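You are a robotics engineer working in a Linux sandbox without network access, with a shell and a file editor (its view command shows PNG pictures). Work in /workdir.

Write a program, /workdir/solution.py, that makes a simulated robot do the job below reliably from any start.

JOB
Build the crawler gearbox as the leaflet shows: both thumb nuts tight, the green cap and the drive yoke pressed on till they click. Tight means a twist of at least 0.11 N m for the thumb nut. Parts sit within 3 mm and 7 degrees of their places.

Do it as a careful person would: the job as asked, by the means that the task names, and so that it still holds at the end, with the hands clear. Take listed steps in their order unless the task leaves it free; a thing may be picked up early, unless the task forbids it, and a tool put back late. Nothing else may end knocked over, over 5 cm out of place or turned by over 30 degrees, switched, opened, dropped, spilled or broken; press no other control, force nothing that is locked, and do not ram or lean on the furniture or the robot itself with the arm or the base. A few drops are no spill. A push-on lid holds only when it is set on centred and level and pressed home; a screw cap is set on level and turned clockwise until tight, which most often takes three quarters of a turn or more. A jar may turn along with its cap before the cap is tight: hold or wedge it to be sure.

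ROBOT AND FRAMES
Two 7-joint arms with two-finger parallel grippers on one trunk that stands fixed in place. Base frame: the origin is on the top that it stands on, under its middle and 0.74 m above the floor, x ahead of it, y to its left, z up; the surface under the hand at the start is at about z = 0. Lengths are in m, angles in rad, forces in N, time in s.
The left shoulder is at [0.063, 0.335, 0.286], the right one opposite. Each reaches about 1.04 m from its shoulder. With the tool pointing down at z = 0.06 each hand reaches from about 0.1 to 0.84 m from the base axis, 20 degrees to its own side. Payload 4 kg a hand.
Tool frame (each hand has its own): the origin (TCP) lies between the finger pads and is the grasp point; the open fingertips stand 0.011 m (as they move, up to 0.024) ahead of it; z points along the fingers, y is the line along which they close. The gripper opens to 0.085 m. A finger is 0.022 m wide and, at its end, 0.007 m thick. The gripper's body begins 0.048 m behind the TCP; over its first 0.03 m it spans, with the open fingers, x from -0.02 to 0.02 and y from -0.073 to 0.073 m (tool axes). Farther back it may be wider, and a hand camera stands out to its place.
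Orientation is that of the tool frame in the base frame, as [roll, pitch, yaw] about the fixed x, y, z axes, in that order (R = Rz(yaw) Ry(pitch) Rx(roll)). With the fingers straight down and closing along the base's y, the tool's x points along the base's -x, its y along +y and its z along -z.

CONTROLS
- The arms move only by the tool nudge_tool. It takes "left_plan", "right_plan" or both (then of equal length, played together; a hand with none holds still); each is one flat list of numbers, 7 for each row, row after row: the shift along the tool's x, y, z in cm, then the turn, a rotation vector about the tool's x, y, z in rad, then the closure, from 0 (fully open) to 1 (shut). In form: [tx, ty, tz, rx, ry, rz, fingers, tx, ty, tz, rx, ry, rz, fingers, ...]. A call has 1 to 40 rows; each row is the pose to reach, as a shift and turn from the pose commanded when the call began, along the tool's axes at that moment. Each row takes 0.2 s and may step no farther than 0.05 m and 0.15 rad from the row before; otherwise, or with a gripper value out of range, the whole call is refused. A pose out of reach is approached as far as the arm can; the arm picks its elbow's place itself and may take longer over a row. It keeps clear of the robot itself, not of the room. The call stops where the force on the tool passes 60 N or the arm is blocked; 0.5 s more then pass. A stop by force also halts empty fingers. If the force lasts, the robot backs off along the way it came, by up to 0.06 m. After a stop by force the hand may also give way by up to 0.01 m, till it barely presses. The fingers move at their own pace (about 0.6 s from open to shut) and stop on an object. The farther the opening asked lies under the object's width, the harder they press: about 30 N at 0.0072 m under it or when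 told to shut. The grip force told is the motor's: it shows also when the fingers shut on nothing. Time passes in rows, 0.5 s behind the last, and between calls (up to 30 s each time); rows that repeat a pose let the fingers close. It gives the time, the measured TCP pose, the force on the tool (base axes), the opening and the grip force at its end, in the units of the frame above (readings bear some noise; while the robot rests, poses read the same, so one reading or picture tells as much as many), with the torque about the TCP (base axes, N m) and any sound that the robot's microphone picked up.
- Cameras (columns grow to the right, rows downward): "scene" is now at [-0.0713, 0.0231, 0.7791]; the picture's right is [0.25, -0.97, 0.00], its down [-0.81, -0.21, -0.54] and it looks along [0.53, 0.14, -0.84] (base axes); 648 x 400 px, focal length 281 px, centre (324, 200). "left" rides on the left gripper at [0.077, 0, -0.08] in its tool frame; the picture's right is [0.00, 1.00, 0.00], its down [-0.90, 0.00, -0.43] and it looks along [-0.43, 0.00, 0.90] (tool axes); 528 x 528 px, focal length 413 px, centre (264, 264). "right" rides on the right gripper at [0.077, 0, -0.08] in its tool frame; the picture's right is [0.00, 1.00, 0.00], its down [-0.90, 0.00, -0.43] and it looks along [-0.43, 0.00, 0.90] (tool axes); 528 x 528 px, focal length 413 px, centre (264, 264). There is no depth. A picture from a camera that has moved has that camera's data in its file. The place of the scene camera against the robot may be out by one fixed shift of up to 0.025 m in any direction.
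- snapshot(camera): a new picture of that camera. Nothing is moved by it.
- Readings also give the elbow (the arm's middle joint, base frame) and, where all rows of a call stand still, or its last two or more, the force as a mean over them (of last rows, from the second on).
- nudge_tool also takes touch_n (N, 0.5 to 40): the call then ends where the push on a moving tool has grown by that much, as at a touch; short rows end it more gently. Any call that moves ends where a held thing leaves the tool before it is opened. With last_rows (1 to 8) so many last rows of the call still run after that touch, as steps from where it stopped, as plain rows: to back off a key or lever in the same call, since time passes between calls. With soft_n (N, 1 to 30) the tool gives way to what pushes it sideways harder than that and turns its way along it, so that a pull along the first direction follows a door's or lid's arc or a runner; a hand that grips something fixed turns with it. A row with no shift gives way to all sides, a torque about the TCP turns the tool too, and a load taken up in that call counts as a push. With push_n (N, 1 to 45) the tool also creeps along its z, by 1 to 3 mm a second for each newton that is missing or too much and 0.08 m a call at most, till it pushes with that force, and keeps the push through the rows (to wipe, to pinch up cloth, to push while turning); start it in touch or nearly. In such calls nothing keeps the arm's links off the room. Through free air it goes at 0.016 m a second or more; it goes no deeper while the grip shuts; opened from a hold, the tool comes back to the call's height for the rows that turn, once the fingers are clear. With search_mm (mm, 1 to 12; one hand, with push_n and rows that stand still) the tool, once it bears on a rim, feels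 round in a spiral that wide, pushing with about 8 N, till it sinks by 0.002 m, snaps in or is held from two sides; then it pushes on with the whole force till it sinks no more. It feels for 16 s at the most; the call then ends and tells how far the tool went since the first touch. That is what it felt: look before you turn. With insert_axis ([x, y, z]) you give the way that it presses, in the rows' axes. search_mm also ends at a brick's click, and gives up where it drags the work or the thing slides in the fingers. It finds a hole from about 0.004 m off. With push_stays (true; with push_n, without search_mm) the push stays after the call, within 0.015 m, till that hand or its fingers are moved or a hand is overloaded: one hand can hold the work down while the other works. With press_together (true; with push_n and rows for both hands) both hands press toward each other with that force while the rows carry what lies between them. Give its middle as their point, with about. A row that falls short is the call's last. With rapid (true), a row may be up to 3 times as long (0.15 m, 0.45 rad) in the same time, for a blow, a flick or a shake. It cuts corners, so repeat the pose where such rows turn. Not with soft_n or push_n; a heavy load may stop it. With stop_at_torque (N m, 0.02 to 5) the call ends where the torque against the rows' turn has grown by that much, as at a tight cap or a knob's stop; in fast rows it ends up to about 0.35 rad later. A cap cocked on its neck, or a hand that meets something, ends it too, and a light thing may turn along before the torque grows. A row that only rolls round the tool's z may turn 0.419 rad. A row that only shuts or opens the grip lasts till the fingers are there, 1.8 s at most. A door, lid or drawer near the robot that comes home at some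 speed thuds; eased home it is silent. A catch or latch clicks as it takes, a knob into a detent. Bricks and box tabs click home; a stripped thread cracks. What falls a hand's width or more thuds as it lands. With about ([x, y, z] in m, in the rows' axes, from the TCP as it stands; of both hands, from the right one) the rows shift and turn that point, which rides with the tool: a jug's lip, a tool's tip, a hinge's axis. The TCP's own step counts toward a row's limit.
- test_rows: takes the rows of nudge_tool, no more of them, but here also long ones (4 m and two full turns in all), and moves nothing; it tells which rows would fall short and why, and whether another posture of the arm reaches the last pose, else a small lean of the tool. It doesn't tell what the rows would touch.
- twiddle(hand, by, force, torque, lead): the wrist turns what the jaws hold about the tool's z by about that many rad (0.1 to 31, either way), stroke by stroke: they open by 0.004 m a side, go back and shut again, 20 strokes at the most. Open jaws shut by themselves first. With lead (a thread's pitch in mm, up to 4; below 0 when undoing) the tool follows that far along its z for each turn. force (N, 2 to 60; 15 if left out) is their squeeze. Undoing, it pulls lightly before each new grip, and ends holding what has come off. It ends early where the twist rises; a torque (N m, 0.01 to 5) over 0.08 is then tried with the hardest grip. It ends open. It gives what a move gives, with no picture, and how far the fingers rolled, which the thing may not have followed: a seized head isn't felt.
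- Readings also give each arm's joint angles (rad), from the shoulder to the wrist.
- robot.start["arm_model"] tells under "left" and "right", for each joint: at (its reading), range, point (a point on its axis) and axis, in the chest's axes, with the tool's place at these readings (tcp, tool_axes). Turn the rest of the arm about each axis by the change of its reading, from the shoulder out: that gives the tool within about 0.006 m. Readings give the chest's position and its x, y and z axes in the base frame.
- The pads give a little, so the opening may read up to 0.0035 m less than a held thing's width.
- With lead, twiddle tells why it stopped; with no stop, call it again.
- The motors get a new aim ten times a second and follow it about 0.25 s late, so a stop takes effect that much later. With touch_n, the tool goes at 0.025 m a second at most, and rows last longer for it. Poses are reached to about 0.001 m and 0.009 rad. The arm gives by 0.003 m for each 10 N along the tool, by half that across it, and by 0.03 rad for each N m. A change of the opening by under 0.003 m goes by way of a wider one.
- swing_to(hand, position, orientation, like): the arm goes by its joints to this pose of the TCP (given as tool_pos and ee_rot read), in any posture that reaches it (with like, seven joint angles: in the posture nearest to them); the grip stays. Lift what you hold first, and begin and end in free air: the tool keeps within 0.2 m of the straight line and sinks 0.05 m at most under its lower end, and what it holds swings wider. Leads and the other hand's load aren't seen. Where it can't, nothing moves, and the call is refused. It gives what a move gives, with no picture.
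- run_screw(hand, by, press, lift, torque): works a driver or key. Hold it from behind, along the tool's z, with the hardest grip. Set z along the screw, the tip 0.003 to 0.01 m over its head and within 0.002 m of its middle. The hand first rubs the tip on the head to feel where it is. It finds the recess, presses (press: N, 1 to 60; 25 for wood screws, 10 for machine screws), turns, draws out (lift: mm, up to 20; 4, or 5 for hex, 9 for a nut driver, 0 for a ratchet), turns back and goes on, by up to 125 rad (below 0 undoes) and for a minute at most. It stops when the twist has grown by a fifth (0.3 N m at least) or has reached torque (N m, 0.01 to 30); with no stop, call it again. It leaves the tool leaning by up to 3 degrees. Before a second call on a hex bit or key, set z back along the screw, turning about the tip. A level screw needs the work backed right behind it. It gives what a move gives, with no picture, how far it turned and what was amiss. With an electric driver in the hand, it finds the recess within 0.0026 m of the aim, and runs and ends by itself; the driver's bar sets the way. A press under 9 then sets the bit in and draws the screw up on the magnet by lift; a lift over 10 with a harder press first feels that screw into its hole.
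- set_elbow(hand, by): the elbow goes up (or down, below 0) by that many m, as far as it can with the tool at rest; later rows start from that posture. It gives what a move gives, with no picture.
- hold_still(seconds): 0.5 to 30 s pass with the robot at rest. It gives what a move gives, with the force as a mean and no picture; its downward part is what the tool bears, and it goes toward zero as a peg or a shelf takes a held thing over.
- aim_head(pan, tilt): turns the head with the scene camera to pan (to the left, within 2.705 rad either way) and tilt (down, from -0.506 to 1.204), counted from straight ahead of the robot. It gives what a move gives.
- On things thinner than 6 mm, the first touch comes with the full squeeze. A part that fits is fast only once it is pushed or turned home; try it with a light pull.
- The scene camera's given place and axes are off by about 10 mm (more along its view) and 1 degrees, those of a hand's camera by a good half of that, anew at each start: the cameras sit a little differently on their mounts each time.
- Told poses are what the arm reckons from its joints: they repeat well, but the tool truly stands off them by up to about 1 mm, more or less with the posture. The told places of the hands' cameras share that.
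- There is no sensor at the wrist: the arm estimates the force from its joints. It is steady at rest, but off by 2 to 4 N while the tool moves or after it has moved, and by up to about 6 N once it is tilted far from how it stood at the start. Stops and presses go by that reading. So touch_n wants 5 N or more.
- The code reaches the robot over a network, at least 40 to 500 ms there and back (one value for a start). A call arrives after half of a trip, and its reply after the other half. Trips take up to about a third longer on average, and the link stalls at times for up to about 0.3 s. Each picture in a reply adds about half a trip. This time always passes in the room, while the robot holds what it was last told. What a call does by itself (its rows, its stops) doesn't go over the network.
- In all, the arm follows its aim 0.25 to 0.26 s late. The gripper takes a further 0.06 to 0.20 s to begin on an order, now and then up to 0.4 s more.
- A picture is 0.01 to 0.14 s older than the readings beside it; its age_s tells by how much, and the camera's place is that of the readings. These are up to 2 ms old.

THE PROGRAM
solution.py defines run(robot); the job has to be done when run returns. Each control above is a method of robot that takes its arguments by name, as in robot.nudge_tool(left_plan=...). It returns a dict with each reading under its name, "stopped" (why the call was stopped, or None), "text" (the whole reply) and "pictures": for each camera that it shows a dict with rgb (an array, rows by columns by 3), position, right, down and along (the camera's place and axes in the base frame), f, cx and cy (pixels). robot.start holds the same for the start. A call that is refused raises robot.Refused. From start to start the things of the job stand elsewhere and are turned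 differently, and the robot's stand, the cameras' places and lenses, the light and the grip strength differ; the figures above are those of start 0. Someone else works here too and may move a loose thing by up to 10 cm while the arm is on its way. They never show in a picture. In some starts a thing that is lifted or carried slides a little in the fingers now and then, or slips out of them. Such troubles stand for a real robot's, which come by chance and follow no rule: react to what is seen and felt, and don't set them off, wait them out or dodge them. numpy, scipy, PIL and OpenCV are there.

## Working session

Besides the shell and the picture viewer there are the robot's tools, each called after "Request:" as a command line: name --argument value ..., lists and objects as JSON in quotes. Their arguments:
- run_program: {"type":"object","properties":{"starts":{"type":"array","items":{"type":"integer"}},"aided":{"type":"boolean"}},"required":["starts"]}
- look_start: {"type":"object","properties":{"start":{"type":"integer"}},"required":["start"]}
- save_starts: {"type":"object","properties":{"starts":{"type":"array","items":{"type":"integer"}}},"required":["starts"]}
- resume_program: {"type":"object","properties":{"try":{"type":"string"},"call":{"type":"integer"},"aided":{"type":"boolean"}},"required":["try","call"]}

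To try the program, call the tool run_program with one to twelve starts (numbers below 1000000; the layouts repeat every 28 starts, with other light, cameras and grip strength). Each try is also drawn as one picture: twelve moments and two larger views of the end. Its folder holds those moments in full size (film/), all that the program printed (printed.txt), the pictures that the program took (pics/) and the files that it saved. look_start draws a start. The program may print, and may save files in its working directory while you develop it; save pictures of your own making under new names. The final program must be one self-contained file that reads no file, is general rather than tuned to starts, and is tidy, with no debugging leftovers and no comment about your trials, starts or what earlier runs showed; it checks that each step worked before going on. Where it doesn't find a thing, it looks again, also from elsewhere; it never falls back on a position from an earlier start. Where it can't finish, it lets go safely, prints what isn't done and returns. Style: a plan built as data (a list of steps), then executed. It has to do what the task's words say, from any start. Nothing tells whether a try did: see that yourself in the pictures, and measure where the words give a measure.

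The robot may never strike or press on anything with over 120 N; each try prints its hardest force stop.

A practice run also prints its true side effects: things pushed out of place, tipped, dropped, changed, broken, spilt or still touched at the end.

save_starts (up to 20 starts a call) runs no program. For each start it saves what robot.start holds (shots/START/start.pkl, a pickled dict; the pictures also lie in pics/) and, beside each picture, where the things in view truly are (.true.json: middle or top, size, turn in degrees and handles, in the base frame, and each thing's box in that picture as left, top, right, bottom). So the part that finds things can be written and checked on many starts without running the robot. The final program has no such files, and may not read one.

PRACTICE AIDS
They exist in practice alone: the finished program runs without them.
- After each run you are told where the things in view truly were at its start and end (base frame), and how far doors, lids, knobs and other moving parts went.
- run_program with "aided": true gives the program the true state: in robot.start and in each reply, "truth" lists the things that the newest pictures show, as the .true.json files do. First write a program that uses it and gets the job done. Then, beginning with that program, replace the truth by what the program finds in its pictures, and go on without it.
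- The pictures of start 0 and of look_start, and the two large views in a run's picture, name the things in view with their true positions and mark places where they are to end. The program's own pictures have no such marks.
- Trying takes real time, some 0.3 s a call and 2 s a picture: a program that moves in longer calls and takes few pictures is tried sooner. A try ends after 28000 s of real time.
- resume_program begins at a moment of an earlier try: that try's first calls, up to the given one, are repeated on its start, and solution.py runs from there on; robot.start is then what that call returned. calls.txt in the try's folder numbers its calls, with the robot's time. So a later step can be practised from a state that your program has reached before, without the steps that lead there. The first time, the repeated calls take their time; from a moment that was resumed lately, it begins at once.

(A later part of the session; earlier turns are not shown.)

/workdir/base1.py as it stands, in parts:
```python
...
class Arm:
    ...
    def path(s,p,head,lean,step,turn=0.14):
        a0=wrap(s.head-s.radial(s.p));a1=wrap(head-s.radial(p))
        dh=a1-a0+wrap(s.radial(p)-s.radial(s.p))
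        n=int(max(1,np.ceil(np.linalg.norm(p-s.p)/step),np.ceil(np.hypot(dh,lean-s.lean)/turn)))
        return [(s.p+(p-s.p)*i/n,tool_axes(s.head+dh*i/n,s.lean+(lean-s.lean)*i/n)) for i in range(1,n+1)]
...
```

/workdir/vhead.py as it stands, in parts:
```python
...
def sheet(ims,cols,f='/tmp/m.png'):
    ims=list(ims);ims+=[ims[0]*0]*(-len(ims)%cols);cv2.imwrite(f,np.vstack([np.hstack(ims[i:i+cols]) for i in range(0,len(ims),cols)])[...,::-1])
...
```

```bash
cd /workdir && cp solution.py old/solution_034.py; ls runs/034_start26 runs/034_start26/pics | tail -12; tail -3 runs/034_start26/calls.txt; grep -h "twiddle\|snap" runs/033_start15/log.txt | cut -c1-420
python3 - <<'E'
import glob,cv2,numpy as np,json
tiles=[]
for s in [26,27]+list(range(112,122)):
    p=sorted(glob.glob(f'/workdir/runs/034_start{s}/pics/*.png'))[-1]
    im=cv2.imread(p);im=im[150:400,64:464].copy();cv2.putText(im,str(s),(5,22),0,.8,(0,0,255),2);tiles.append(im)
cv2.imwrite('/tmp/m.png',np.vstack([np.hstack(tiles[i:i+3]) for i in range(0,12,3)]))
E
```

```text
954_left.json
954_left.png
964_left.json
964_left.png
970_left.json
970_left.png
983_right.json
983_right.png
988_right.json
988_right.png
993_right.json
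993_right.png
1433 2485.4 s nudge_tool
1434 2486.8 s nudge_tool
1435 2490.1 s swing_to
  #1025 twiddle {'by': 25.0, 'lead': 1.0, 'torque': 0.18} t1656 [276.8 -10.1  80.2] F [1.8, -1.5, -0.4] M [0.27, 0.36, 0.06] w35.3 fingers rolled: 16.93 | strokes: 6
  #1026 twiddle {'by': 25.0, 'lead': 1.0, 'torque': 0.18} t1727 [276.9  -9.8  78.6] F [1.2, -0.4, -0.9] M [0.12, 0.36, 0.02] w35.3 fingers rolled: 15.708 | strokes: 6
  #1027 twiddle {'by': 25.0, 'lead': 1.0, 'torque': 0.18} t1765 [276.5 -10.   77.9] F [3.5, 0.1, -0.5] M [0.05, 0.64, 0.01] w35.3 fingers rolled: 5.603 | strokes: 4 | stopped: the twist at the wrist rose to the torque asked for
  #1028 twiddle {'by': 25.0, 'lead': 1.0, 'torque': 0.18} t1777 [276.6 -10.2  77.9] F [-0.2, -1.8, -0.1] M [0.26, 0.11, -0.01] w35.3 fingers rolled: 0.0 | strokes: 2 | stopped: the twist at the wrist rose to the torque asked for
  #1072 twiddle {'by': 25.0, 'lead': 1.0, 'torque': 0.18} t1904 [ 276.6 -174.9   80.3] F [1.2, -1.9, 1.0] M [0.41, 0.25, 0.07] w35.3 fingers rolled: 17.628 | strokes: 6
  #1073 twiddle {'by': 25.0, 'lead': 1.0, 'torque': 0.18} t1974 [ 277.2 -175.    78.4] F [0.6, -1.9, -2.6] M [0.34, 0.2, -0.14] w35.3 fingers rolled: 15.708 | strokes: 6
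  #1074 twiddle {'by': 25.0, 'lead': 1.0, 'torque': 0.18} t2010 [ 276.4 -174.8   77.6] F [2.5, -0.8, 0.4] M [0.17, 0.55, 0.01] w35.3 fingers rolled: 4.276 | strokes: 4 | stopped: the twist at the wrist rose to the torque asked for
  #1075 twiddle {'by': 25.0, 'lead': 1.0, 'torque': 0.18} t2021 [ 276.4 -174.7   77.6] F [2.4, -1.2, -0.5] M [0.31, 0.54, 0.06] w35.3 fingers rolled: 0.017 | strokes: 2 | stopped: the twist at the wrist rose to the torque asked for
  #1186 nudge_tool {'touch_n': 6.0} t2196 [ 276.8 -129.9   80.7] F [-1.8, 0.6, 3.1] M [-0.16, -0.15, 0.05] w16.8 heard: snap
  #1272 nudge_tool {'push_n': 10} t2330 [276.7 -54.8  94.1] F [2.9, -3.3, 9.0] M [0.2, 0.67, -0.02] w17.5 heard: snap
```

View /tmp/m.png

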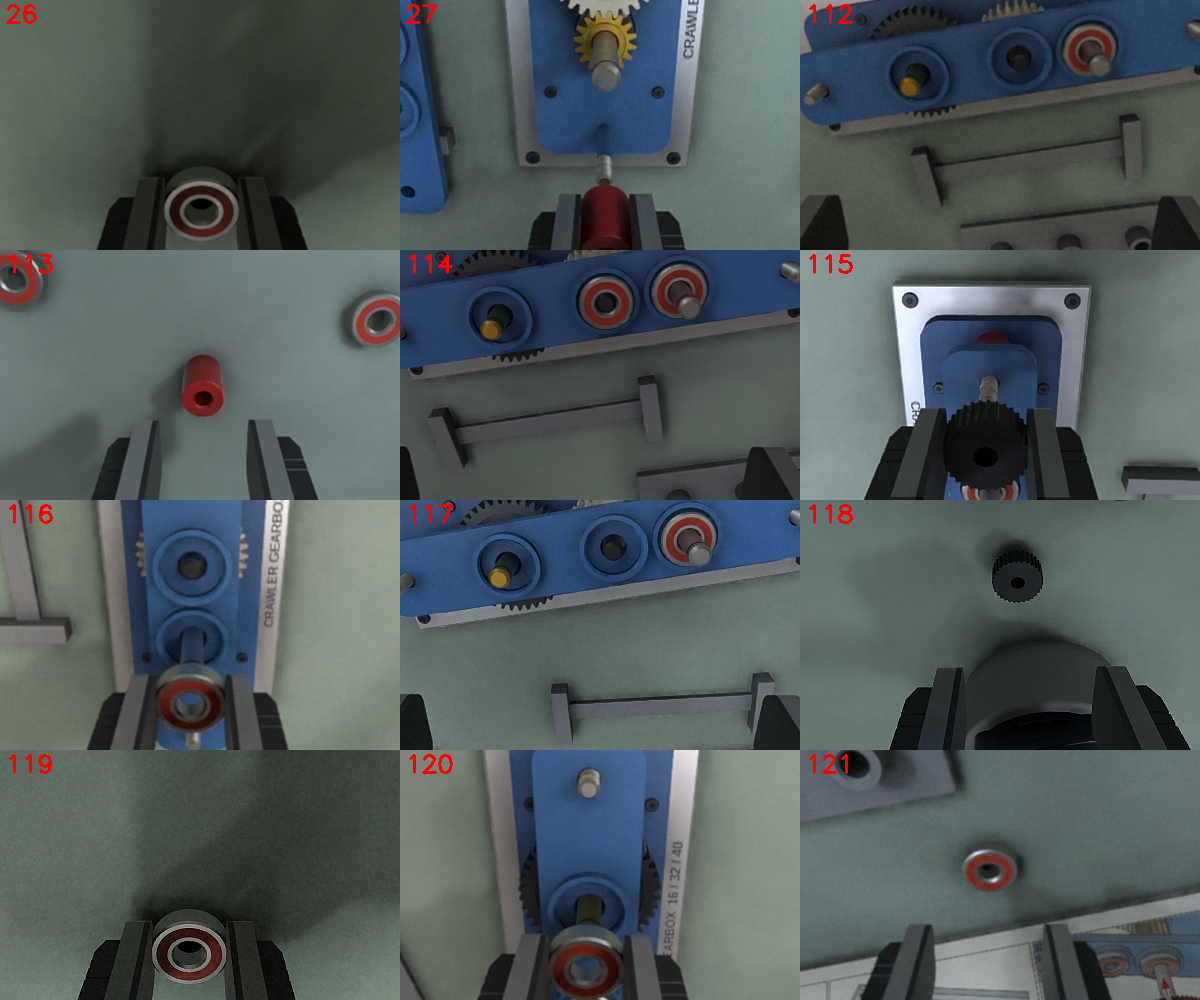

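```bash
cd /workdir && for s in 26 27 112 113 114 115 116 117 118 119 120 121; do echo -n "$s: "; grep -c twiddle runs/034_start$s/calls.txt; done; ls runs/034_start26/pics | sort -n | tail -4; cat runs/034_start26/printed.txt
```

```text
26: 8
27: 8
112: 8
113: 8
114: 8
115: 8
116: 8
117: 8
118: 8
119: 8
120: 8
121: 8
1492_right.json
1492_right.png
1501_right.json
1501_right.png
idler gear: the idler gear is not seen clearly
drive yoke: the drive yoke is not seen clearly
The gearbox is built.
```

```bash
cd /workdir && cat > ends.py <<'E'
import glob,cv2,numpy as np,sys,os
tiles=[]
for d in sorted(glob.glob(f'/workdir/runs/{sys.argv[1]}_start*'),key=lambda d:int(d.split('start')[-1])):
    p=sorted(glob.glob(d+'/pics/*.png'),key=lambda p:int(os.path.basename(p).split('_')[0]))[-1]
    im=cv2.imread(p)[60:320].copy();cv2.putText(im,d.split('start')[-1],(5,22),0,.8,(0,0,255),2);tiles.append(im)
tiles+=[tiles[0]*0]*(-len(tiles)%3)
cv2.imwrite('/tmp/m.png',np.vstack([np.hstack(tiles[i:i+3]) for i in range(0,len(tiles),3)]))
E
python3 ends.py 034
```

```text
(no output)
```

View /tmp/m.png

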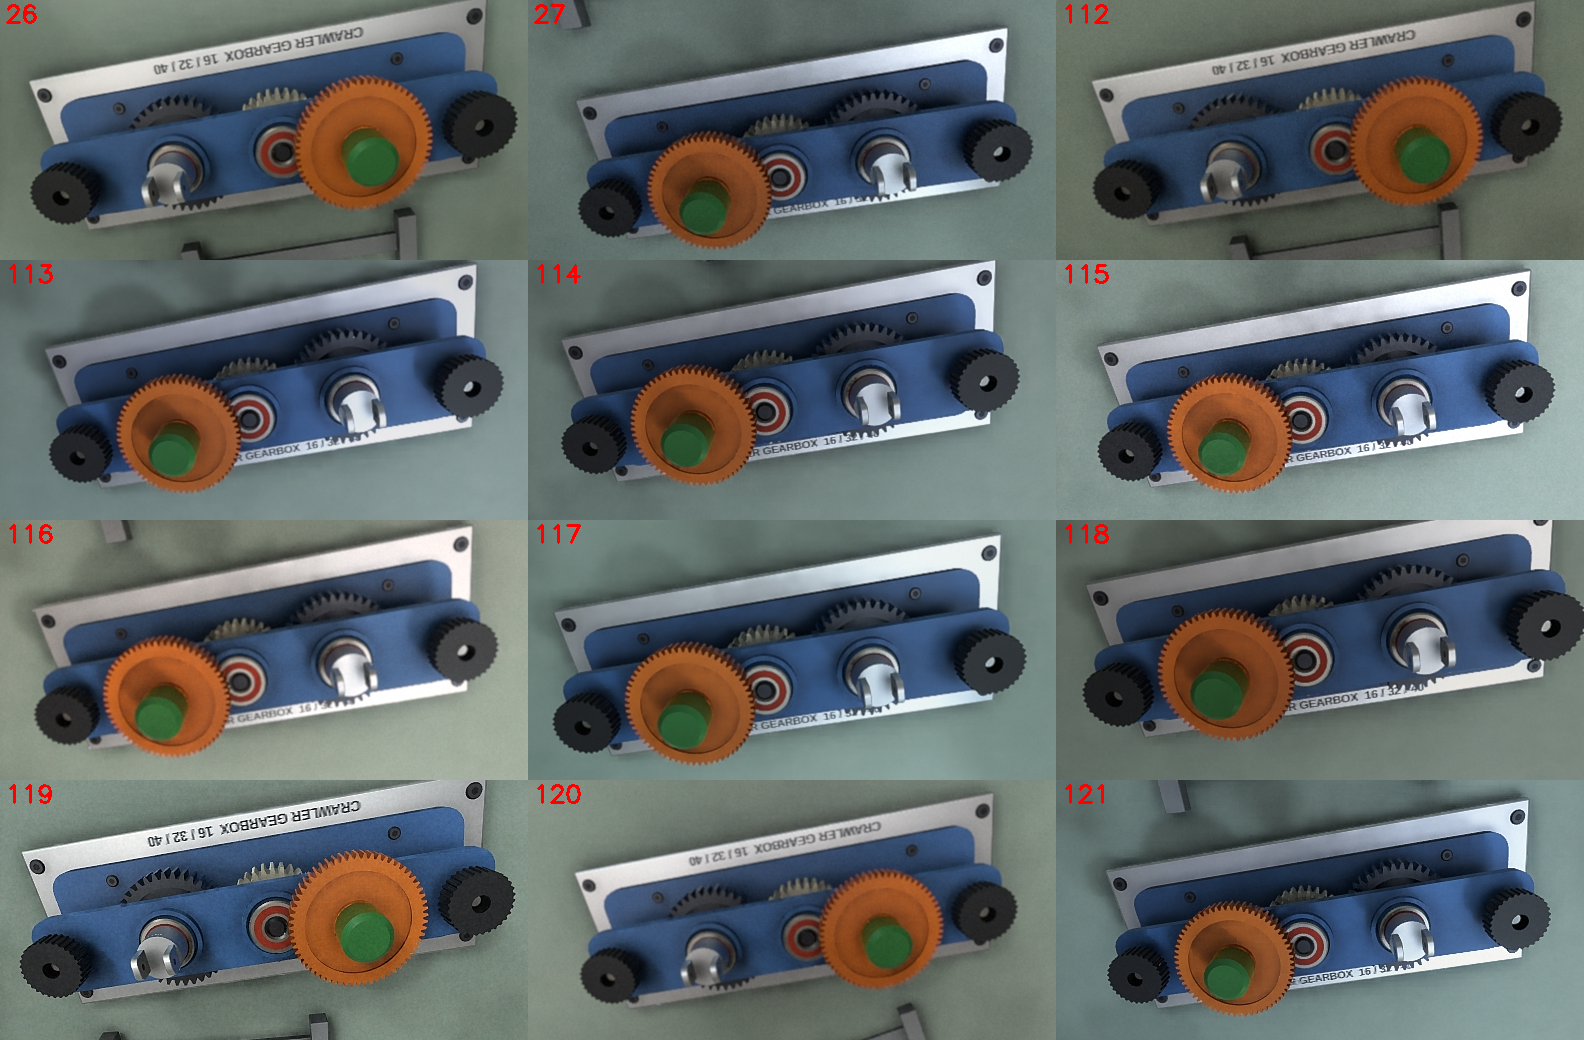

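View /workdir/runs/034_start27/film.png

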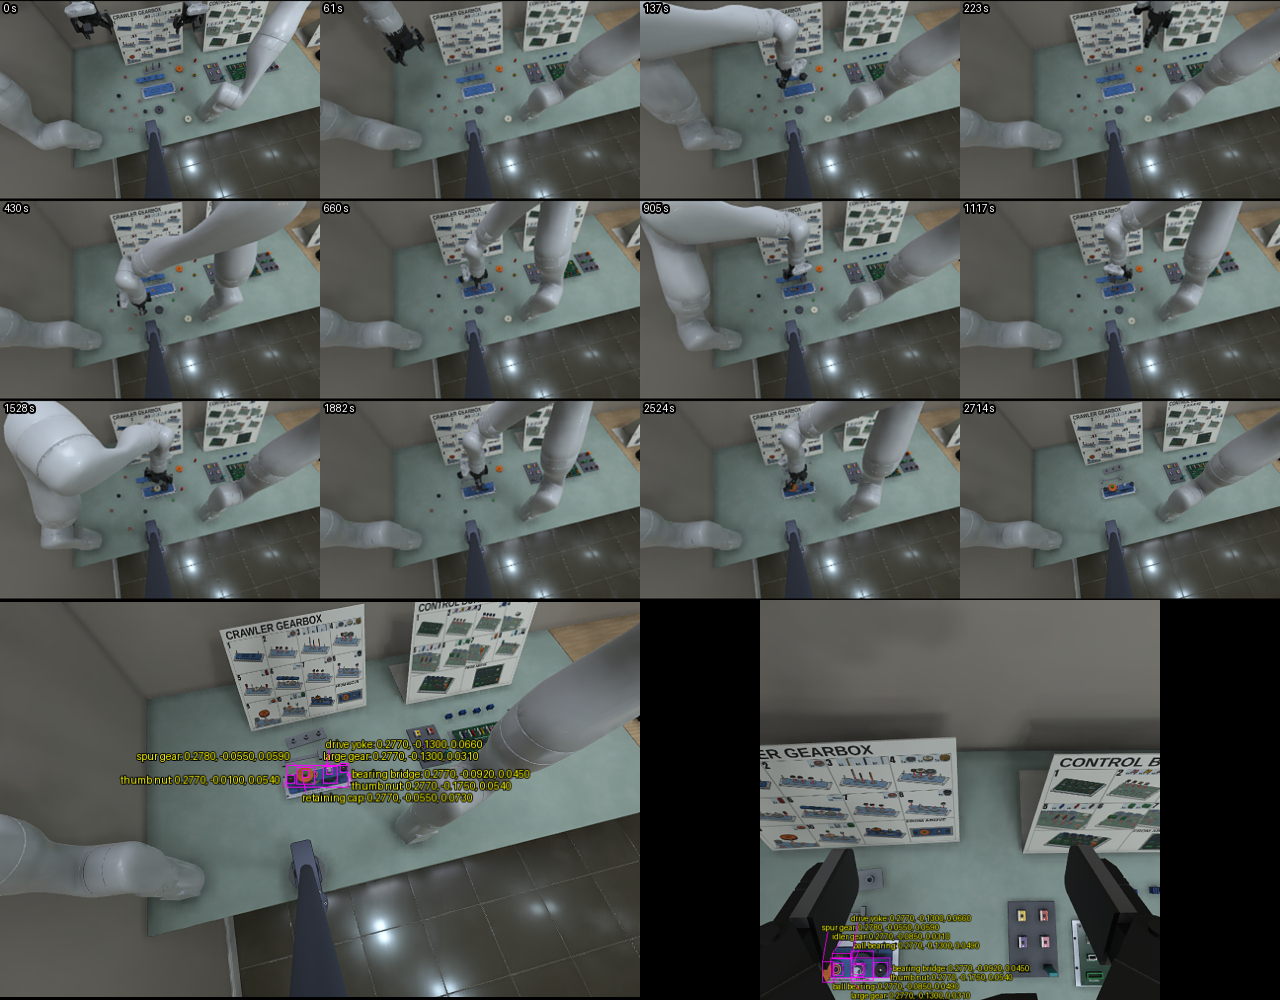

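```bash
cd /workdir && cat > sheet.py <<'E'
import glob,cv2,numpy as np,sys,os
# sheet.py RUN first last: contact sheet of the program's pictures by index
ps=sorted(glob.glob(f'/workdir/runs/{sys.argv[1]}/pics/*.png'),key=lambda p:int(os.path.basename(p).split('_')[0]))
ps=[p for p in ps if 'scene' not in p][int(sys.argv[2]):int(sys.argv[3])];S=int(os.environ.get('S',200));N=1600//S
tiles=[]
for i,p in enumerate(ps):
    im=cv2.resize(cv2.imread(p),(S,S),interpolation=cv2.INTER_AREA);cv2.putText(im,'%d:'%(i+int(sys.argv[2]))+os.path.basename(p)[:-4],(3,14),0,.45,(0,0,255),1);tiles.append(im)
tiles+=[tiles[0]*0]*(-len(tiles)%N)
cv2.imwrite(os.environ.get('O','/tmp/m.png'),np.vstack([np.hstack(tiles[i:i+N]) for i in range(0,len(tiles),N)]))
E
O=/tmp/a.png python3 sheet.py 034_start112 28 44; O=/tmp/b.png python3 sheet.py 034_start114 40 56;  O=/tmp/c.png python3 sheet.py 034_start116 40 56; python3 -c "
import cv2,numpy as np
cv2.imwrite('/tmp/m.png',np.vstack([cv2.imread('/tmp/%s.png'%c) for c in 'abc']))"
```

```text
(no output)
```

View /tmp/m.png

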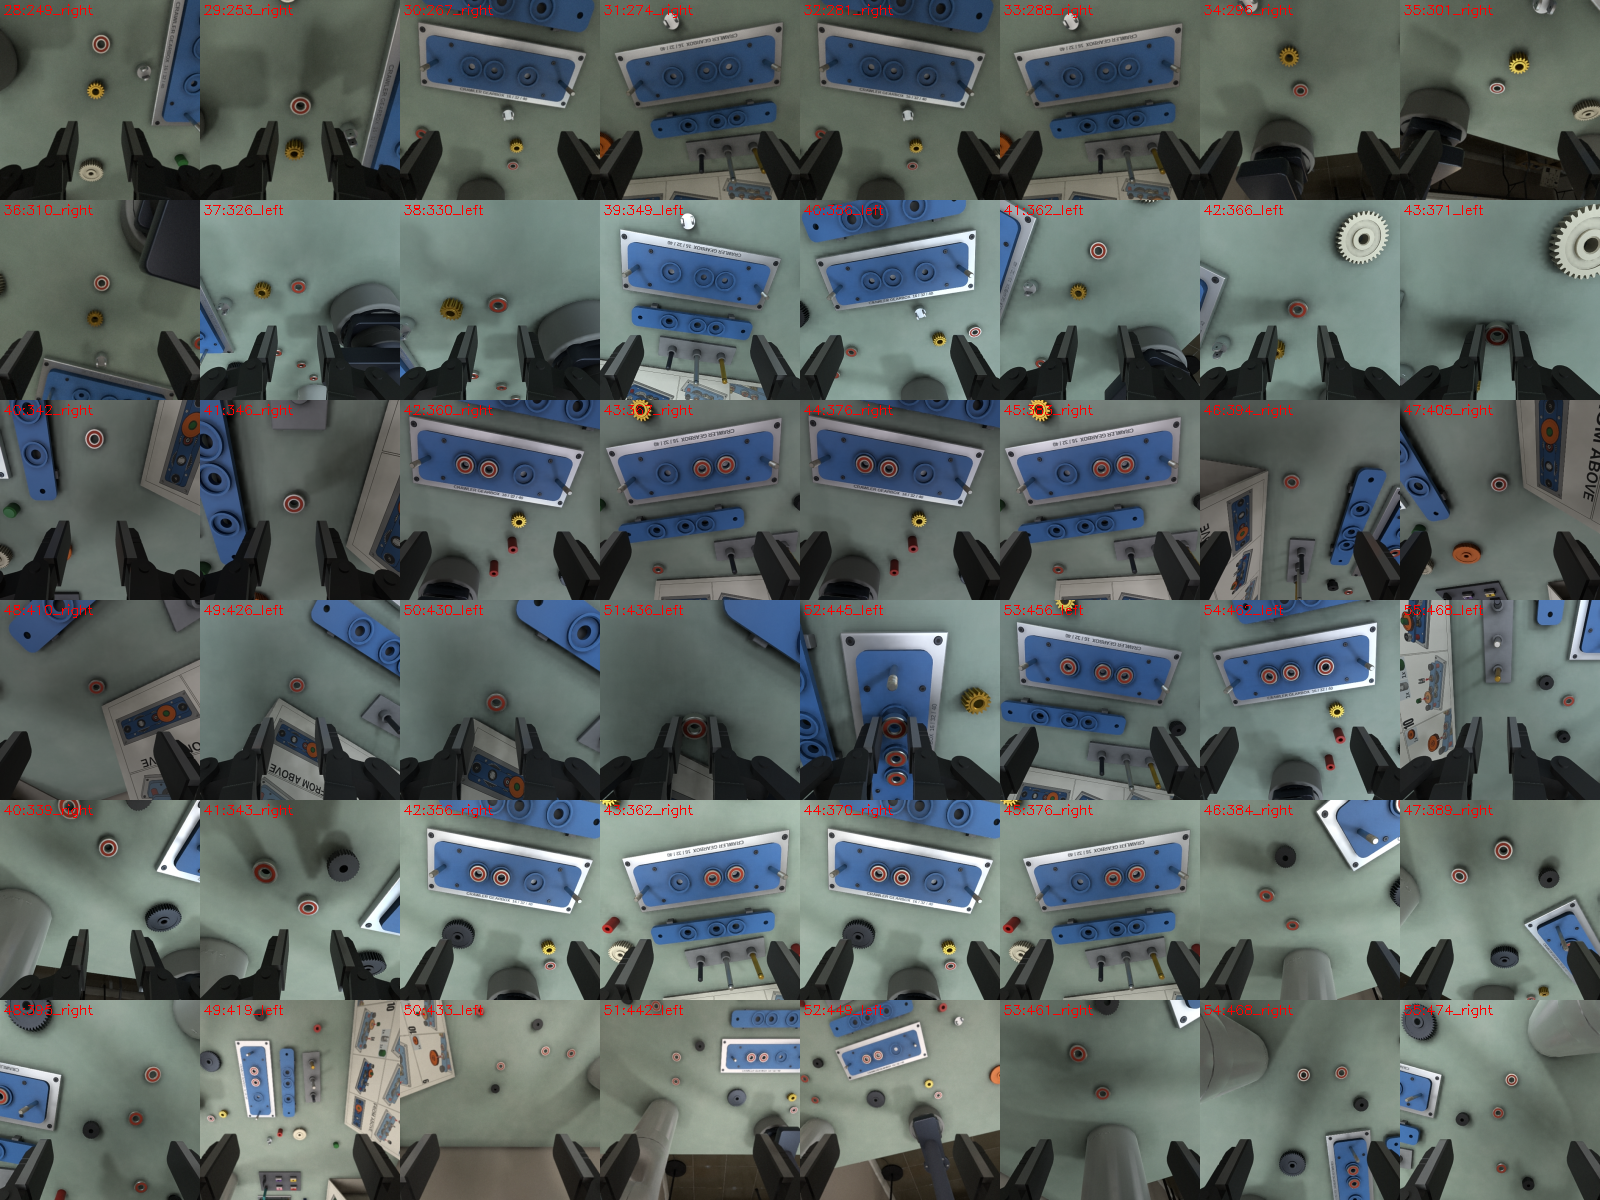

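Request:
run_program --starts '[122,123,124,125,42,43,44,45,46,47,48,49]'

```text
start 122: the program ran to its end; ended at 2616 s after 1640 calls; force stops 0; side effects: none; picture: runs/035_start122/film.png
truly, at the start (base frame, m): ball bearing middle [0.41, -0.171, 0.004], turned -174.0 degrees; ball bearing middle [0.421, 0.147, 0.004], turned -47.0 degrees; ball bearing middle [0.224, 0.002, 0.004], turned -70.0 degrees; ball bearing middle [0.172, 0.033, 0.004], turned 6.0 degrees; ball bearing middle [0.156, -0.122, 0.004], turned -81.0 degrees; long shaft middle [0.446, 0.019, 0.039], turned -104.0 degrees; short shaft middle [0.435, -0.025, 0.029], turned -104.0 degrees; output shaft middle [0.456, 0.063, 0.034], turned -104.0 degrees; small gear middle [0.132, -0.198, 0.008], turned -169.0 degrees; idler gear middle [0.238, -0.374, 0.008], turned -138.0 degrees; large gear middle [0.154, -0.035, 0.008], turned -140.0 degrees; spur gear middle [0.318, -0.302, 0.006], turned 70.0 degrees; bearing bridge middle [0.36, -0.097, 0.016], turned -90.0 degrees; thumb nut middle [0.175, 0.238, 0.009], turned 35.0 degrees; thumb nut middle [0.304, 0.142, 0.009], turned -129.0 degrees; drive yoke middle [0.387, -0.356, 0.012], turned -45.0 degrees
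truly, at the end (base frame, m): ball bearing middle [0.277, -0.13, 0.049], turned -46.0 degrees; ball bearing middle [0.277, -0.085, 0.049], turned 7.0 degrees; short shaft middle [0.277, -0.085, 0.031], turned -104.0 degrees; idler gear middle [0.277, -0.085, 0.031], turned -168.0 degrees; large gear middle [0.277, -0.13, 0.031], turned -155.0 degrees; spur gear middle [0.277, -0.055, 0.059], turned 71.0 degrees; bearing bridge middle [0.277, -0.092, 0.045], turned -90.0 degrees; thumb nut middle [0.277, -0.175, 0.054], turned 13.0 degrees; thumb nut middle [0.277, -0.01, 0.054], turned -173.0 degrees; retaining cap middle [0.277, -0.055, 0.073], turned -75.0 degrees; drive yoke middle [0.277, -0.13, 0.066], turned -91.0 degrees
spur gear: the spur gear is not where it was
green cap: the fingers touched something beside the green cap
The gearbox is built.

start 123: the program ran to its end; ended at 1961 s after 1087 calls; force stops 0; side effects: none; picture: runs/035_start123/film.png
truly, at the start (base frame, m): ball bearing middle [0.3, 0.139, 0.004], turned -164.0 degrees; ball bearing middle [0.247, 0.221, 0.004], turned 18.0 degrees; ball bearing middle [0.469, -0.05, 0.004], turned -108.0 degrees; ball bearing middle [0.428, 0.178, 0.004], turned 140.0 degrees; ball bearing middle [0.41, -0.095, 0.004], turned 167.0 degrees; ball bearing middle [0.154, 0.052, 0.004], turned -12.0 degrees; long shaft middle [0.422, 0.065, 0.039], turned -87.0 degrees; short shaft middle [0.424, 0.02, 0.029], turned -87.0 degrees; output shaft middle [0.419, 0.11, 0.034], turned -87.0 degrees; small gear middle [0.133, -0.135, 0.008], turned 49.0 degrees; idler gear middle [0.185, -0.204, 0.008], turned -150.0 degrees; large gear middle [0.354, -0.156, 0.008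], turned -122.0 degrees; spur gear middle [0.048, -0.141, 0.006], turned 137.0 degrees; bearing bridge middle [0.36, 0.003, 0.016], turned -90.0 degrees; spacer middle [0.454, 0.3, 0.012], turned -74.0 degrees; spacer middle [0.48, 0.128, 0.012], turned 118.0 degrees
truly, at the end (base frame, m): ball bearing middle [0.277, 0.015, 0.049], turned 17.0 degrees; ball bearing middle [0.277, -0.03, 0.049], turned 138.0 degrees; short shaft middle [0.277, 0.015, 0.031], turned -87.0 degrees; idler gear middle [0.277, 0.015, 0.031], turned -150.0 degrees; large gear middle [0.277, -0.03, 0.031], turned -118.0 degrees; spur gear middle [0.277, 0.044, 0.059], turned 143.0 degrees; bearing bridge middle [0.277, 0.007, 0.045], turned -90.0 degrees; thumb nut middle [0.277, 0.09, 0.054], turned -38.0 degrees; thumb nut middle [0.277, -0.075, 0.054], turned 86.0 degrees; retaining cap middle [0.277, 0.044, 0.073], turned -47.0 degrees; drive yoke middle [0.277, -0.03, 0.066], turned 91.0 degrees
The gearbox is built.

start 124: the program ran to its end; ended at 2186 s after 1133 calls; force stops 0; side effects: none; picture: runs/035_start124/film.png
truly, at the start (base frame, m): ball bearing middle [0.161, -0.089, 0.004], turned -2.0 degrees; ball bearing middle [0.216, 0.264, 0.004], turned 140.0 degrees; ball bearing middle [0.295, 0.159, 0.004], turned -109.0 degrees; ball bearing middle [0.115, -0.054, 0.004], turned -133.0 degrees; ball bearing middle [0.435, 0.308, 0.004], turned 144.0 degrees; long shaft middle [0.435, 0.067, 0.039], turned -88.0 degrees; short shaft middle [0.436, 0.022, 0.029], turned -88.0 degrees; output shaft middle [0.433, 0.112, 0.034], turned -88.0 degrees; small gear middle [0.374, 0.177, 0.008], turned -133.0 degrees; idler gear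 middle [0.151, -0.227, 0.008], turned 138.0 degrees; large gear middle [0.15, 0.05, 0.008], turned 19.0 degrees; spur gear middle [0.173, -0.145, 0.006], turned 6.0 degrees; bearing bridge middle [0.37, -0.015, 0.016], turned -88.0 degrees; spacer middle [0.431, -0.237, 0.012], turned -48.0 degrees; thumb nut middle [0.487, 0.197, 0.009], turned -166.0 degrees; thumb nut middle [0.366, 0.29, 0.009], turned 63.0 degrees
truly, at the end (base frame, m): ball bearing middle [0.277, 0.015, 0.049], turned 138.0 degrees; ball bearing middle [0.277, -0.03, 0.049], turned 142.0 degrees; short shaft middle [0.277, 0.015, 0.031], turned -88.0 degrees; idler gear middle [0.277, 0.015, 0.031], turned 139.0 degrees; large gear middle [0.277, -0.03, 0.031], turned 19.0 degrees; spur gear middle [0.277, 0.044, 0.059], turned 6.0 degrees; bearing bridge middle [0.277, 0.007, 0.045], turned -90.0 degrees; thumb nut middle [0.277, 0.09, 0.054], turned 154.0 degrees; thumb nut middle [0.277, -0.075, 0.054], turned 36.0 degrees; retaining cap middle [0.277, 0.044, 0.073], turned -23.0 degrees; drive yoke middle [0.277, -0.03, 0.066], turned -91.0 degrees
The gearbox is built.

start 125: the program ran to its end; ended at 2406 s after 1328 calls; force stops 0; side effects: none; picture: runs/035_start125/film.png
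truly, at the start (base frame, m): ball bearing middle [0.268, 0.184, 0.004], turned -161.0 degrees; ball bearing middle [0.334, 0.155, 0.004], turned -26.0 degrees; ball bearing middle [0.147, 0.084, 0.004], turned 14.0 degrees; ball bearing middle [0.192, 0.208, 0.004], turned -155.0 degrees; ball bearing middle [0.27, 0.266, 0.004], turned 152.0 degrees; ball bearing middle [0.043, 0.25, 0.004], turned 37.0 degrees; long shaft middle [0.391, 0.018, 0.039], turned -103.0 degrees; short shaft middle [0.381, -0.026, 0.029], turned -103.0 degrees; output shaft middle [0.401, 0.062, 0.034], turned -103.0 degrees; small gear middle [0.299, -0.247, 0.008], turned 32.0 degrees; idler gear middle [0.275, -0.189, 0.008], turned -174.0 degrees; large gear middle [0.175, -0.237, 0.008], turned 20.0 degrees; spur gear middle [0.428, -0.299, 0.006], turned 81.0 degrees; bearing bridge middle [0.31, -0.047, 0.016], turned -90.0 degrees; spacer middle [0.28, 0.143, 0.012], turned 177.0 degrees; spacer middle [0.334, -0.173, 0.012], turned 161.0 degrees
truly, at the end (base frame, m): ball bearing middle [0.227, -0.035, 0.049], turned 152.0 degrees; ball bearing middle [0.227, -0.08, 0.049], turned 69.0 degrees; long shaft middle [0.227, -0.004, 0.041], turned -103.0 degrees; short shaft middle [0.227, -0.035, 0.031], turned -103.0 degrees; idler gear middle [0.227, -0.035, 0.031], turned -174.0 degrees; large gear middle [0.227, -0.08, 0.031], turned 20.0 degrees; spur gear middle [0.227, -0.004, 0.059], turned 82.0 degrees; bearing bridge middle [0.227, -0.042, 0.045], turned -90.0 degrees; thumb nut middle [0.227, 0.04, 0.054], turned -59.0 degrees; thumb nut middle [0.227, -0.125, 0.054], turned -93.0 degrees; retaining cap middle [0.227, -0.004, 0.073], turned -4.0 degrees;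 drive yoke middle [0.227, -0.08, 0.066], turned -91.0 degrees
small gear: the small gear is not seen clearly
The gearbox is built.

start 42: the program ran to its end; ended at 2184 s after 1219 calls; force stops 0; side effects: none; picture: runs/035_start42/film.png
truly, at the start (base frame, m): ball bearing middle [0.208, 0.248, 0.004], turned 101.0 degrees; ball bearing middle [0.282, 0.196, 0.004], turned 3.0 degrees; ball bearing middle [0.322, 0.308, 0.004], turned 149.0 degrees; ball bearing middle [0.319, 0.254, 0.004], turned -129.0 degrees; ball bearing middle [0.364, 0.208, 0.004], turned 65.0 degrees; ball bearing middle [0.436, 0.242, 0.004], turned -166.0 degrees; long shaft middle [0.439, 0.081, 0.039], turned -106.0 degrees; short shaft middle [0.427, 0.038, 0.029], turned -106.0 degrees; output shaft middle [0.451, 0.124, 0.034], turned -106.0 degrees; small gear middle [0.138, -0.096, 0.008], turned -67.0 degrees; idler gear middle [0.504, -0.244, 0.008], turned 148.0 degrees; large gear middle [0.286, -0.157, 0.008], turned -160.0 degrees; spur gear middle [0.263, -0.279, 0.006], turned 88.0 degrees; bearing bridge middle [0.36, 0.003, 0.016], turned -90.0 degrees; spacer middle [0.44, -0.19, 0.012], turned 155.0 degrees; spacer middle [0.317, -0.215, 0.012], turned -165.0 degrees
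truly, at the end (base frame, m): ball bearing middle [0.277, -0.03, 0.049], turned 149.0 degrees; ball bearing middle [0.277, 0.015, 0.049], turned 2.0 degrees; short shaft middle [0.277, 0.015, 0.031], turned -105.0 degrees; idler gear middle [0.277, 0.015, 0.031], turned 138.0 degrees; large gear middle [0.277, -0.03, 0.031], turned -166.0 degrees; spur gear middle [0.277, 0.045, 0.059], turned 91.0 degrees; bearing bridge middle [0.277, 0.007, 0.045], turned -90.0 degrees; thumb nut middle [0.277, -0.075, 0.054], turned 118.0 degrees; thumb nut middle [0.277, 0.09, 0.054], turned -157.0 degrees; retaining cap middle [0.277, 0.045, 0.073], turned -180.0 degrees; drive yoke middle [0.277, -0.03, 0.066], turned 90.0 degrees
middle upper bearing: the left hand did not get there: stopped in row 4 (left hand): the held thing left the tool; the commanded pose is now the measured one
The gearbox is built.

start 43: the program ran to its end; ended at 2192 s after 1222 calls; force stops 0; side effects: none; picture: runs/035_start43/film.png
truly, at the start (base frame, m): ball bearing middle [0.194, -0.099, 0.004], turned 173.0 degrees; ball bearing middle [0.192, -0.031, 0.004], turned 54.0 degrees; ball bearing middle [0.298, 0.049, 0.004], turned 149.0 degrees; ball bearing middle [0.399, 0.18, 0.004], turned 94.0 degrees; ball bearing middle [0.43, -0.081, 0.004], turned 114.0 degrees; ball bearing middle [0.185, 0.018, 0.004], turned -138.0 degrees; long shaft middle [0.427, 0.071, 0.039], turned -89.0 degrees; short shaft middle [0.428, 0.026, 0.029], turned -89.0 degrees; output shaft middle [0.427, 0.116, 0.034], turned -89.0 degrees; small gear middle [0.504, -0.353, 0.008], turned -129.0 degrees; idler gear middle [0.317, -0.262, 0.008], turned 138.0 degrees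; large gear middle [0.452, -0.206, 0.008], turned 167.0 degrees; spur gear middle [0.133, -0.164, 0.006], turned 15.0 degrees; bearing bridge middle [0.371, -0.112, 0.016], turned -96.0 degrees; spacer middle [0.44, -0.294, 0.012], turned 23.0 degrees; spacer middle [0.387, -0.247, 0.012], turned 87.0 degrees
truly, at the end (base frame, m): ball bearing middle [0.277, -0.13, 0.049], turned 94.0 degrees; ball bearing middle [0.277, -0.085, 0.049], turned 114.0 degrees; long shaft middle [0.277, -0.055, 0.041], turned -90.0 degrees; short shaft middle [0.277, -0.085, 0.031], turned -89.0 degrees; idler gear middle [0.277, -0.085, 0.031], turned 138.0 degrees; large gear middle [0.277, -0.13, 0.031], turned 121.0 degrees; spur gear middle [0.277, -0.055, 0.059], turned 13.0 degrees; bearing bridge middle [0.277, -0.092, 0.045], turned -90.0 degrees; thumb nut middle [0.277, -0.175, 0.054], turned 20.0 degrees; thumb nut middle [0.277, -0.01, 0.054], turned -115.0 degrees; retaining cap middle [0.277, -0.055, 0.073], turned 167.0 degrees; drive yoke middle [0.277, -0.13, 0.066], turned -89.0 degrees
The gearbox is built.

start 44: the program ran to its end; ended at 2686 s after 1462 calls; force stops 0; side effects: none; picture: runs/035_start44/film.png
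truly, at the start (base frame, m): ball bearing middle [0.289, 0.17, 0.004], turned -162.0 degrees; ball bearing middle [0.469, 0.029, 0.004], turned -84.0 degrees; ball bearing middle [0.275, 0.083, 0.004], turned -46.0 degrees; ball bearing middle [0.367, 0.132, 0.004], turned -33.0 degrees; ball bearing middle [0.408, -0.214, 0.004], turned -151.0 degrees; ball bearing middle [0.159, -0.052, 0.004], turned -159.0 degrees; long shaft middle [0.459, -0.074, 0.039], turned -85.0 degrees; short shaft middle [0.463, -0.119, 0.029], turned -85.0 degrees; output shaft middle [0.455, -0.029, 0.034], turned -85.0 degrees; small gear middle [0.371, -0.406, 0.008], turned 17.0 degrees; idler gear middle [0.436, -0.336, 0.008], turned 16.0 degrees; large gear middle [0.181, -0.285, 0.008], turned -7.0 degrees; spur gear middle [0.281, -0.298, 0.006], turned -25.0 degrees; bearing bridge middle [0.39, -0.06, 0.016], turned -89.0 degrees; spacer middle [0.176, 0.042, 0.012], turned -11.0 degrees; spacer middle [0.337, 0.05, 0.012], turned 97.0 degrees
truly, at the end (base frame, m): ball bearing middle [0.277, -0.13, 0.049], turned -164.0 degrees; ball bearing middle [0.277, -0.085, 0.049], turned -34.0 degrees; short shaft middle [0.277, -0.085, 0.031], turned -85.0 degrees; idler gear middle [0.277, -0.085, 0.031], turned 16.0 degrees; large gear middle [0.277, -0.13, 0.031], turned -8.0 degrees; spur gear middle [0.277, -0.055, 0.059], turned -47.0 degrees; bearing bridge middle [0.277, -0.093, 0.045], turned -90.0 degrees; thumb nut middle [0.277, -0.175, 0.054], turned 169.0 degrees; thumb nut middle [0.277, -0.01, 0.054], turned -108.0 degrees; retaining cap middle [0.277, -0.055, 0.073], turned -147.0 degrees; drive yoke middle [0.277, -0.13, 0.066], turned -89.0 degrees
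spur gear: the left hand did not get there: stopped in row 3 (left hand): the held thing left the tool; the commanded pose is now the measured one
green cap: the right hand did not get there: stopped in row 1 (right hand): the held thing left the tool; the commanded pose is now the measured one
The gearbox is built.

start 45: the program ran to its end; ended at 2056 s after 1179 calls; force stops 0; side effects: none; picture: runs/035_start45/film.png
truly, at the start (base frame, m): ball bearing middle [0.159, 0.183, 0.004], turned 76.0 degrees; ball bearing middle [0.149, 0.008, 0.004], turned -176.0 degrees; ball bearing middle [0.132, 0.235, 0.004], turned 101.0 degrees; ball bearing middle [0.308, 0.24, 0.004], turned -172.0 degrees; ball bearing middle [0.486, 0.243, 0.004], turned -124.0 degrees; ball bearing middle [0.146, 0.09, 0.004], turned -38.0 degrees; long shaft middle [0.455, 0.104, 0.039], turned -89.0 degrees; short shaft middle [0.456, 0.059, 0.029], turned -89.0 degrees; output shaft middle [0.454, 0.149, 0.034], turned -89.0 degrees; small gear middle [0.352, 0.173, 0.008], turned -36.0 degrees; idler gear middle [0.25, -0.232, 0.008], turned 100.0 degrees; large gear middle [0.179, -0.228, 0.008], turned -86.0 degrees; spur gear middle [0.391, -0.143, 0.006], turned -45.0 degrees; bearing bridge middle [0.372, 0.017, 0.016], turned -81.0 degrees; spacer middle [0.356, 0.212, 0.012], turned 84.0 degrees; spacer middle [0.434, -0.06, 0.012], turned 6.0 degrees
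truly, at the end (base frame, m): ball bearing middle [0.277, 0.015, 0.049], turned 102.0 degrees; ball bearing middle [0.277, 0.046, 0.049], turned -171.0 degrees; ball bearing middle [0.277, -0.03, 0.049], turned -124.0 degrees; long shaft middle [0.277, 0.046, 0.041], turned -89.0 degrees; short shaft middle [0.277, 0.015, 0.031], turned -78.0 degrees; output shaft middle [0.277, -0.03, 0.036], turned -89.0 degrees; idler gear middle [0.277, 0.015, 0.031], turned 70.0 degrees; large gear middle [0.277, -0.03, 0.031], turned -86.0 degrees; spur gear middle [0.278, 0.046, 0.059], turned -44.0 degrees; bearing bridge middle [0.277, 0.008, 0.045], turned -90.0 degrees; thumb nut middle [0.277, 0.09, 0.054], turned 30.0 degrees; thumb nut middle [0.277, -0.075, 0.054], turned -8.0 degrees; retaining cap middle [0.278, 0.046, 0.073], turned 20.0 degrees; drive yoke middle [0.277, -0.03, 0.066], turned 90.0 degrees
middle lower bearing: the bearing is not seen clearly
The gearbox is built.

start 46: the program ran to its end; ended at 2470 s after 1351 calls; force stops 0; side effects: none; picture: runs/035_start46/film.png
truly, at the start (base frame, m): ball bearing middle [0.28, 0.295, 0.004], turned -77.0 degrees; ball bearing middle [0.17, 0.224, 0.004], turned 91.0 degrees; ball bearing middle [0.299, 0.196, 0.004], turned -92.0 degrees; ball bearing middle [0.344, 0.172, 0.004], turned 74.0 degrees; ball bearing middle [0.113, 0.253, 0.004], turned -163.0 degrees; ball bearing middle [0.193, 0.132, 0.004], turned 107.0 degrees; long shaft middle [0.429, 0.103, 0.039], turned -94.0 degrees; short shaft middle [0.426, 0.058, 0.029], turned -94.0 degrees; output shaft middle [0.432, 0.148, 0.034], turned -94.0 degrees; small gear middle [0.123, -0.014, 0.008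], turned -5.0 degrees; idler gear middle [0.183, -0.189, 0.008], turned -121.0 degrees; large gear middle [0.31, -0.226, 0.008], turned -118.0 degrees; spur gear middle [0.371, -0.135, 0.006], turned 93.0 degrees; bearing bridge middle [0.36, 0.003, 0.016], turned -90.0 degrees; spacer middle [0.408, -0.303, 0.012], turned -152.0 degrees; thumb nut middle [0.383, 0.218, 0.009], turned 54.0 degrees
truly, at the end (base frame, m): ball bearing middle [0.277, 0.015, 0.049], turned -76.0 degrees; ball bearing middle [0.277, -0.03, 0.049], turned -164.0 degrees; short shaft middle [0.277, 0.015, 0.031], turned -94.0 degrees; idler gear middle [0.277, 0.015, 0.031], turned -121.0 degrees; large gear middle [0.277, -0.03, 0.031], turned -117.0 degrees; spur gear middle [0.277, 0.045, 0.059], turned 92.0 degrees; bearing bridge middle [0.277, 0.008, 0.045], turned -90.0 degrees; thumb nut middle [0.277, -0.075, 0.054], turned 17.0 degrees; thumb nut middle [0.277, 0.09, 0.054], turned 14.0 degrees; retaining cap middle [0.277, 0.045, 0.073], turned 70.0 degrees; drive yoke middle [0.277, -0.03, 0.066], turned 91.0 degrees
middle lower bearing: the bearing is not seen clearly
first upper bearing: out of the right hand's reach
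output upper bearing: out of the right hand's reach
The gearbox is built.

start 47: the program ran to its end; ended at 1927 s after 1126 calls; force stops 0; side effects: none; picture: runs/035_start47/film.png
truly, at the start (base frame, m): ball bearing middle [0.28, 0.178, 0.004], turned -163.0 degrees; ball bearing middle [0.207, 0.204, 0.004], turned 29.0 degrees; ball bearing middle [0.089, 0.08, 0.004], turned 68.0 degrees; ball bearing middle [0.235, 0.305, 0.004], turned -72.0 degrees; ball bearing middle [0.193, 0.111, 0.004], turned -70.0 degrees; long shaft middle [0.376, 0.051, 0.039], turned -87.0 degrees; short shaft middle [0.378, 0.006, 0.029], turned -87.0 degrees; output shaft middle [0.374, 0.095, 0.034], turned -87.0 degrees; small gear middle [0.135, -0.172, 0.008], turned 125.0 degrees; idler gear middle [0.33, -0.254, 0.008], turned 83.0 degrees; large gear middle [0.056, -0.138, 0.008], turned 75.0 degrees; spur gear middle [0.265, -0.267, 0.006], turned 85.0 degrees; bearing bridge middle [0.307, -0.036, 0.016], turned -89.0 degrees; spacer middle [0.392, -0.232, 0.012], turned 175.0 degrees; thumb nut middle [0.142, 0.015, 0.009], turned 64.0 degrees; thumb nut middle [0.093, 0.131, 0.009], turned -76.0 degrees
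truly, at the end (base frame, m): ball bearing middle [0.227, -0.035, 0.049], turned 29.0 degrees; ball bearing middle [0.227, -0.08, 0.049], turned -72.0 degrees; short shaft middle [0.227, -0.035, 0.031], turned -87.0 degrees; idler gear middle [0.227, -0.035, 0.031], turned 115.0 degrees; large gear middle [0.227, -0.08, 0.031], turned 75.0 degrees; spur gear middle [0.227, -0.005, 0.059], turned 85.0 degrees; bearing bridge middle [0.227, -0.042, 0.045], turned -90.0 degrees; thumb nut middle [0.227, 0.04, 0.054], turned -6.0 degrees; thumb nut middle [0.227, -0.125, 0.054], turned -100.0 degrees; retaining cap middle [0.227, -0.005, 0.073], turned -105.0 degrees; drive yoke middle [0.227, -0.08, 0.066], turned -90.0 degrees
The gearbox is built.

start 48: the program ran to its end; ended at 2238 s after 1201 calls; force stops 0; side effects: none; picture: runs/035_start48/film.png
truly, at the start (base frame, m): ball bearing middle [0.295, 0.171, 0.004], turned -176.0 degrees; ball bearing middle [0.148, -0.06, 0.004], turned 179.0 degrees; ball bearing middle [0.456, 0.222, 0.004], turned 106.0 degrees; ball bearing middle [0.303, 0.218, 0.004], turned 171.0 degrees; ball bearing middle [0.09, 0.233, 0.004], turned -80.0 degrees; ball bearing middle [0.186, 0.042, 0.004], turned -177.0 degrees; long shaft middle [0.449, 0.102, 0.039], turned -111.0 degrees; short shaft middle [0.433, 0.06, 0.029], turned -111.0 degrees; output shaft middle [0.465, 0.145, 0.034], turned -111.0 degrees; small gear middle [0.42, -0.031, 0.008], turned -35.0 degrees; idler gear middle [0.435, -0.131, 0.008], turned 174.0 degrees; large gear middle [0.449, -0.297, 0.008], turned 48.0 degrees; spur gear middle [0.279, -0.244, 0.006], turned -61.0 degrees; bearing bridge middle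 [0.355, -0.098, 0.016], turned -94.0 degrees; spacer middle [0.391, 0.302, 0.012], turned -82.0 degrees; spacer middle [0.201, -0.018, 0.012], turned 152.0 degrees
truly, at the end (base frame, m): ball bearing middle [0.277, 0.015, 0.049], turned 106.0 degrees; ball bearing middle [0.277, -0.03, 0.049], turned -78.0 degrees; long shaft middle [0.277, 0.045, 0.041], turned -111.0 degrees; short shaft middle [0.277, 0.015, 0.031], turned -111.0 degrees; idler gear middle [0.277, 0.015, 0.031], turned 168.0 degrees; large gear middle [0.277, -0.03, 0.031], turned 44.0 degrees; spur gear middle [0.277, 0.046, 0.059], turned -62.0 degrees; bearing bridge middle [0.277, 0.008, 0.045], turned -90.0 degrees; thumb nut middle [0.277, 0.09, 0.054], turned 2.0 degrees; thumb nut middle [0.277, -0.075, 0.054], turned -100.0 degrees; retaining cap middle [0.277, 0.046, 0.073], turned -142.0 degrees; drive yoke middle [0.277, -0.03, 0.066], turned -90.0 degrees
first lower bearing: the fingers did not close on the bearing
The gearbox is built.

start 49: the program ran to its end; ended at 2360 s after 1248 calls; force stops 0; side effects: none; picture: runs/035_start49/film.png
truly, at the start (base frame, m): ball bearing middle [0.433, -0.153, 0.004], turned 126.0 degrees; ball bearing middle [0.189, -0.094, 0.004], turned -174.0 degrees; ball bearing middle [0.29, 0.176, 0.004], turned -87.0 degrees; ball bearing middle [0.345, 0.132, 0.004], turned 73.0 degrees; ball bearing middle [0.055, 0.065, 0.004], turned 50.0 degrees; ball bearing middle [0.252, 0.124, 0.004], turned -43.0 degrees; long shaft middle [0.445, -0.017, 0.039], turned -107.0 degrees; short shaft middle [0.432, -0.06, 0.029], turned -107.0 degrees; output shaft middle [0.459, 0.026, 0.034], turned -107.0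 degrees; small gear middle [0.164, -0.322, 0.008], turned 161.0 degrees; idler gear middle [0.357, -0.307, 0.008], turned 154.0 degrees; large gear middle [0.082, -0.102, 0.008], turned -70.0 degrees; spur gear middle [0.193, -0.241, 0.006], turned -113.0 degrees; bearing bridge middle [0.363, -0.056, 0.016], turned -94.0 degrees; spacer middle [0.346, -0.218, 0.012], turned -79.0 degrees; spacer middle [0.413, -0.244, 0.012], turned 56.0 degrees
truly, at the end (base frame, m): ball bearing middle [0.277, -0.085, 0.049], turned -87.0 degrees; ball bearing middle [0.277, -0.13, 0.049], turned 48.0 degrees; short shaft middle [0.277, -0.085, 0.031], turned -106.0 degrees; idler gear middle [0.277, -0.085, 0.031], turned 154.0 degrees; large gear middle [0.277, -0.13, 0.031], turned -70.0 degrees; spur gear middle [0.277, -0.056, 0.059], turned -112.0 degrees; bearing bridge middle [0.277, -0.093, 0.045], turned -90.0 degrees; thumb nut middle [0.277, -0.01, 0.054], turned -128.0 degrees; thumb nut middle [0.277, -0.175, 0.054], turned 117.0 degrees; retaining cap middle [0.277, -0.056, 0.073], turned -48.0 degrees; drive yoke middle [0.277, -0.13, 0.066], turned -91.0 degrees
The gearbox is built.
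```

```bash
cd /workdir; cmp solution.py runs/035_start49/solution.py && cmp solution.py runs/034_start26/solution.py && echo same; for d in runs/035_*; do echo -n "$(grep -c twiddle $d/calls.txt) "; done; echo; cat runs/03[45]_*/printed.txt | sed 's/^[^:]*: //; s/the [a-z ]* is not/X is not/; s/stopped in row.*held thing/held thing/; s/left hand\|right hand/hand/' | cut -c1-70 | sort | uniq -c; grep -lc "held thing" runs/03[45]_*/printed.txt; grep -n "open(\|import os\|pickle\|truth" solution.py; python3 ends.py 035
```

```text
same
8 8 8 8 8 8 8 8 8 8 8 8 
     24 The gearbox is built.
     10 X is not seen clearly
      2 X is not where it was
      2 out of the hand's reach
      4 the fingers did not close on the bearing
      1 the fingers did not close on the idler gear
      1 the fingers touched something beside the green cap
     11 the hand did not get there: held thing left the tool; the commanded po
runs/034_start112/printed.txt
runs/034_start113/printed.txt
runs/034_start117/printed.txt
runs/034_start27/printed.txt
runs/035_start42/printed.txt
runs/035_start44/printed.txt
1559:def ways_into_the_open(part, obstacles):
1574:    for way in ways_into_the_open(part, others):
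```

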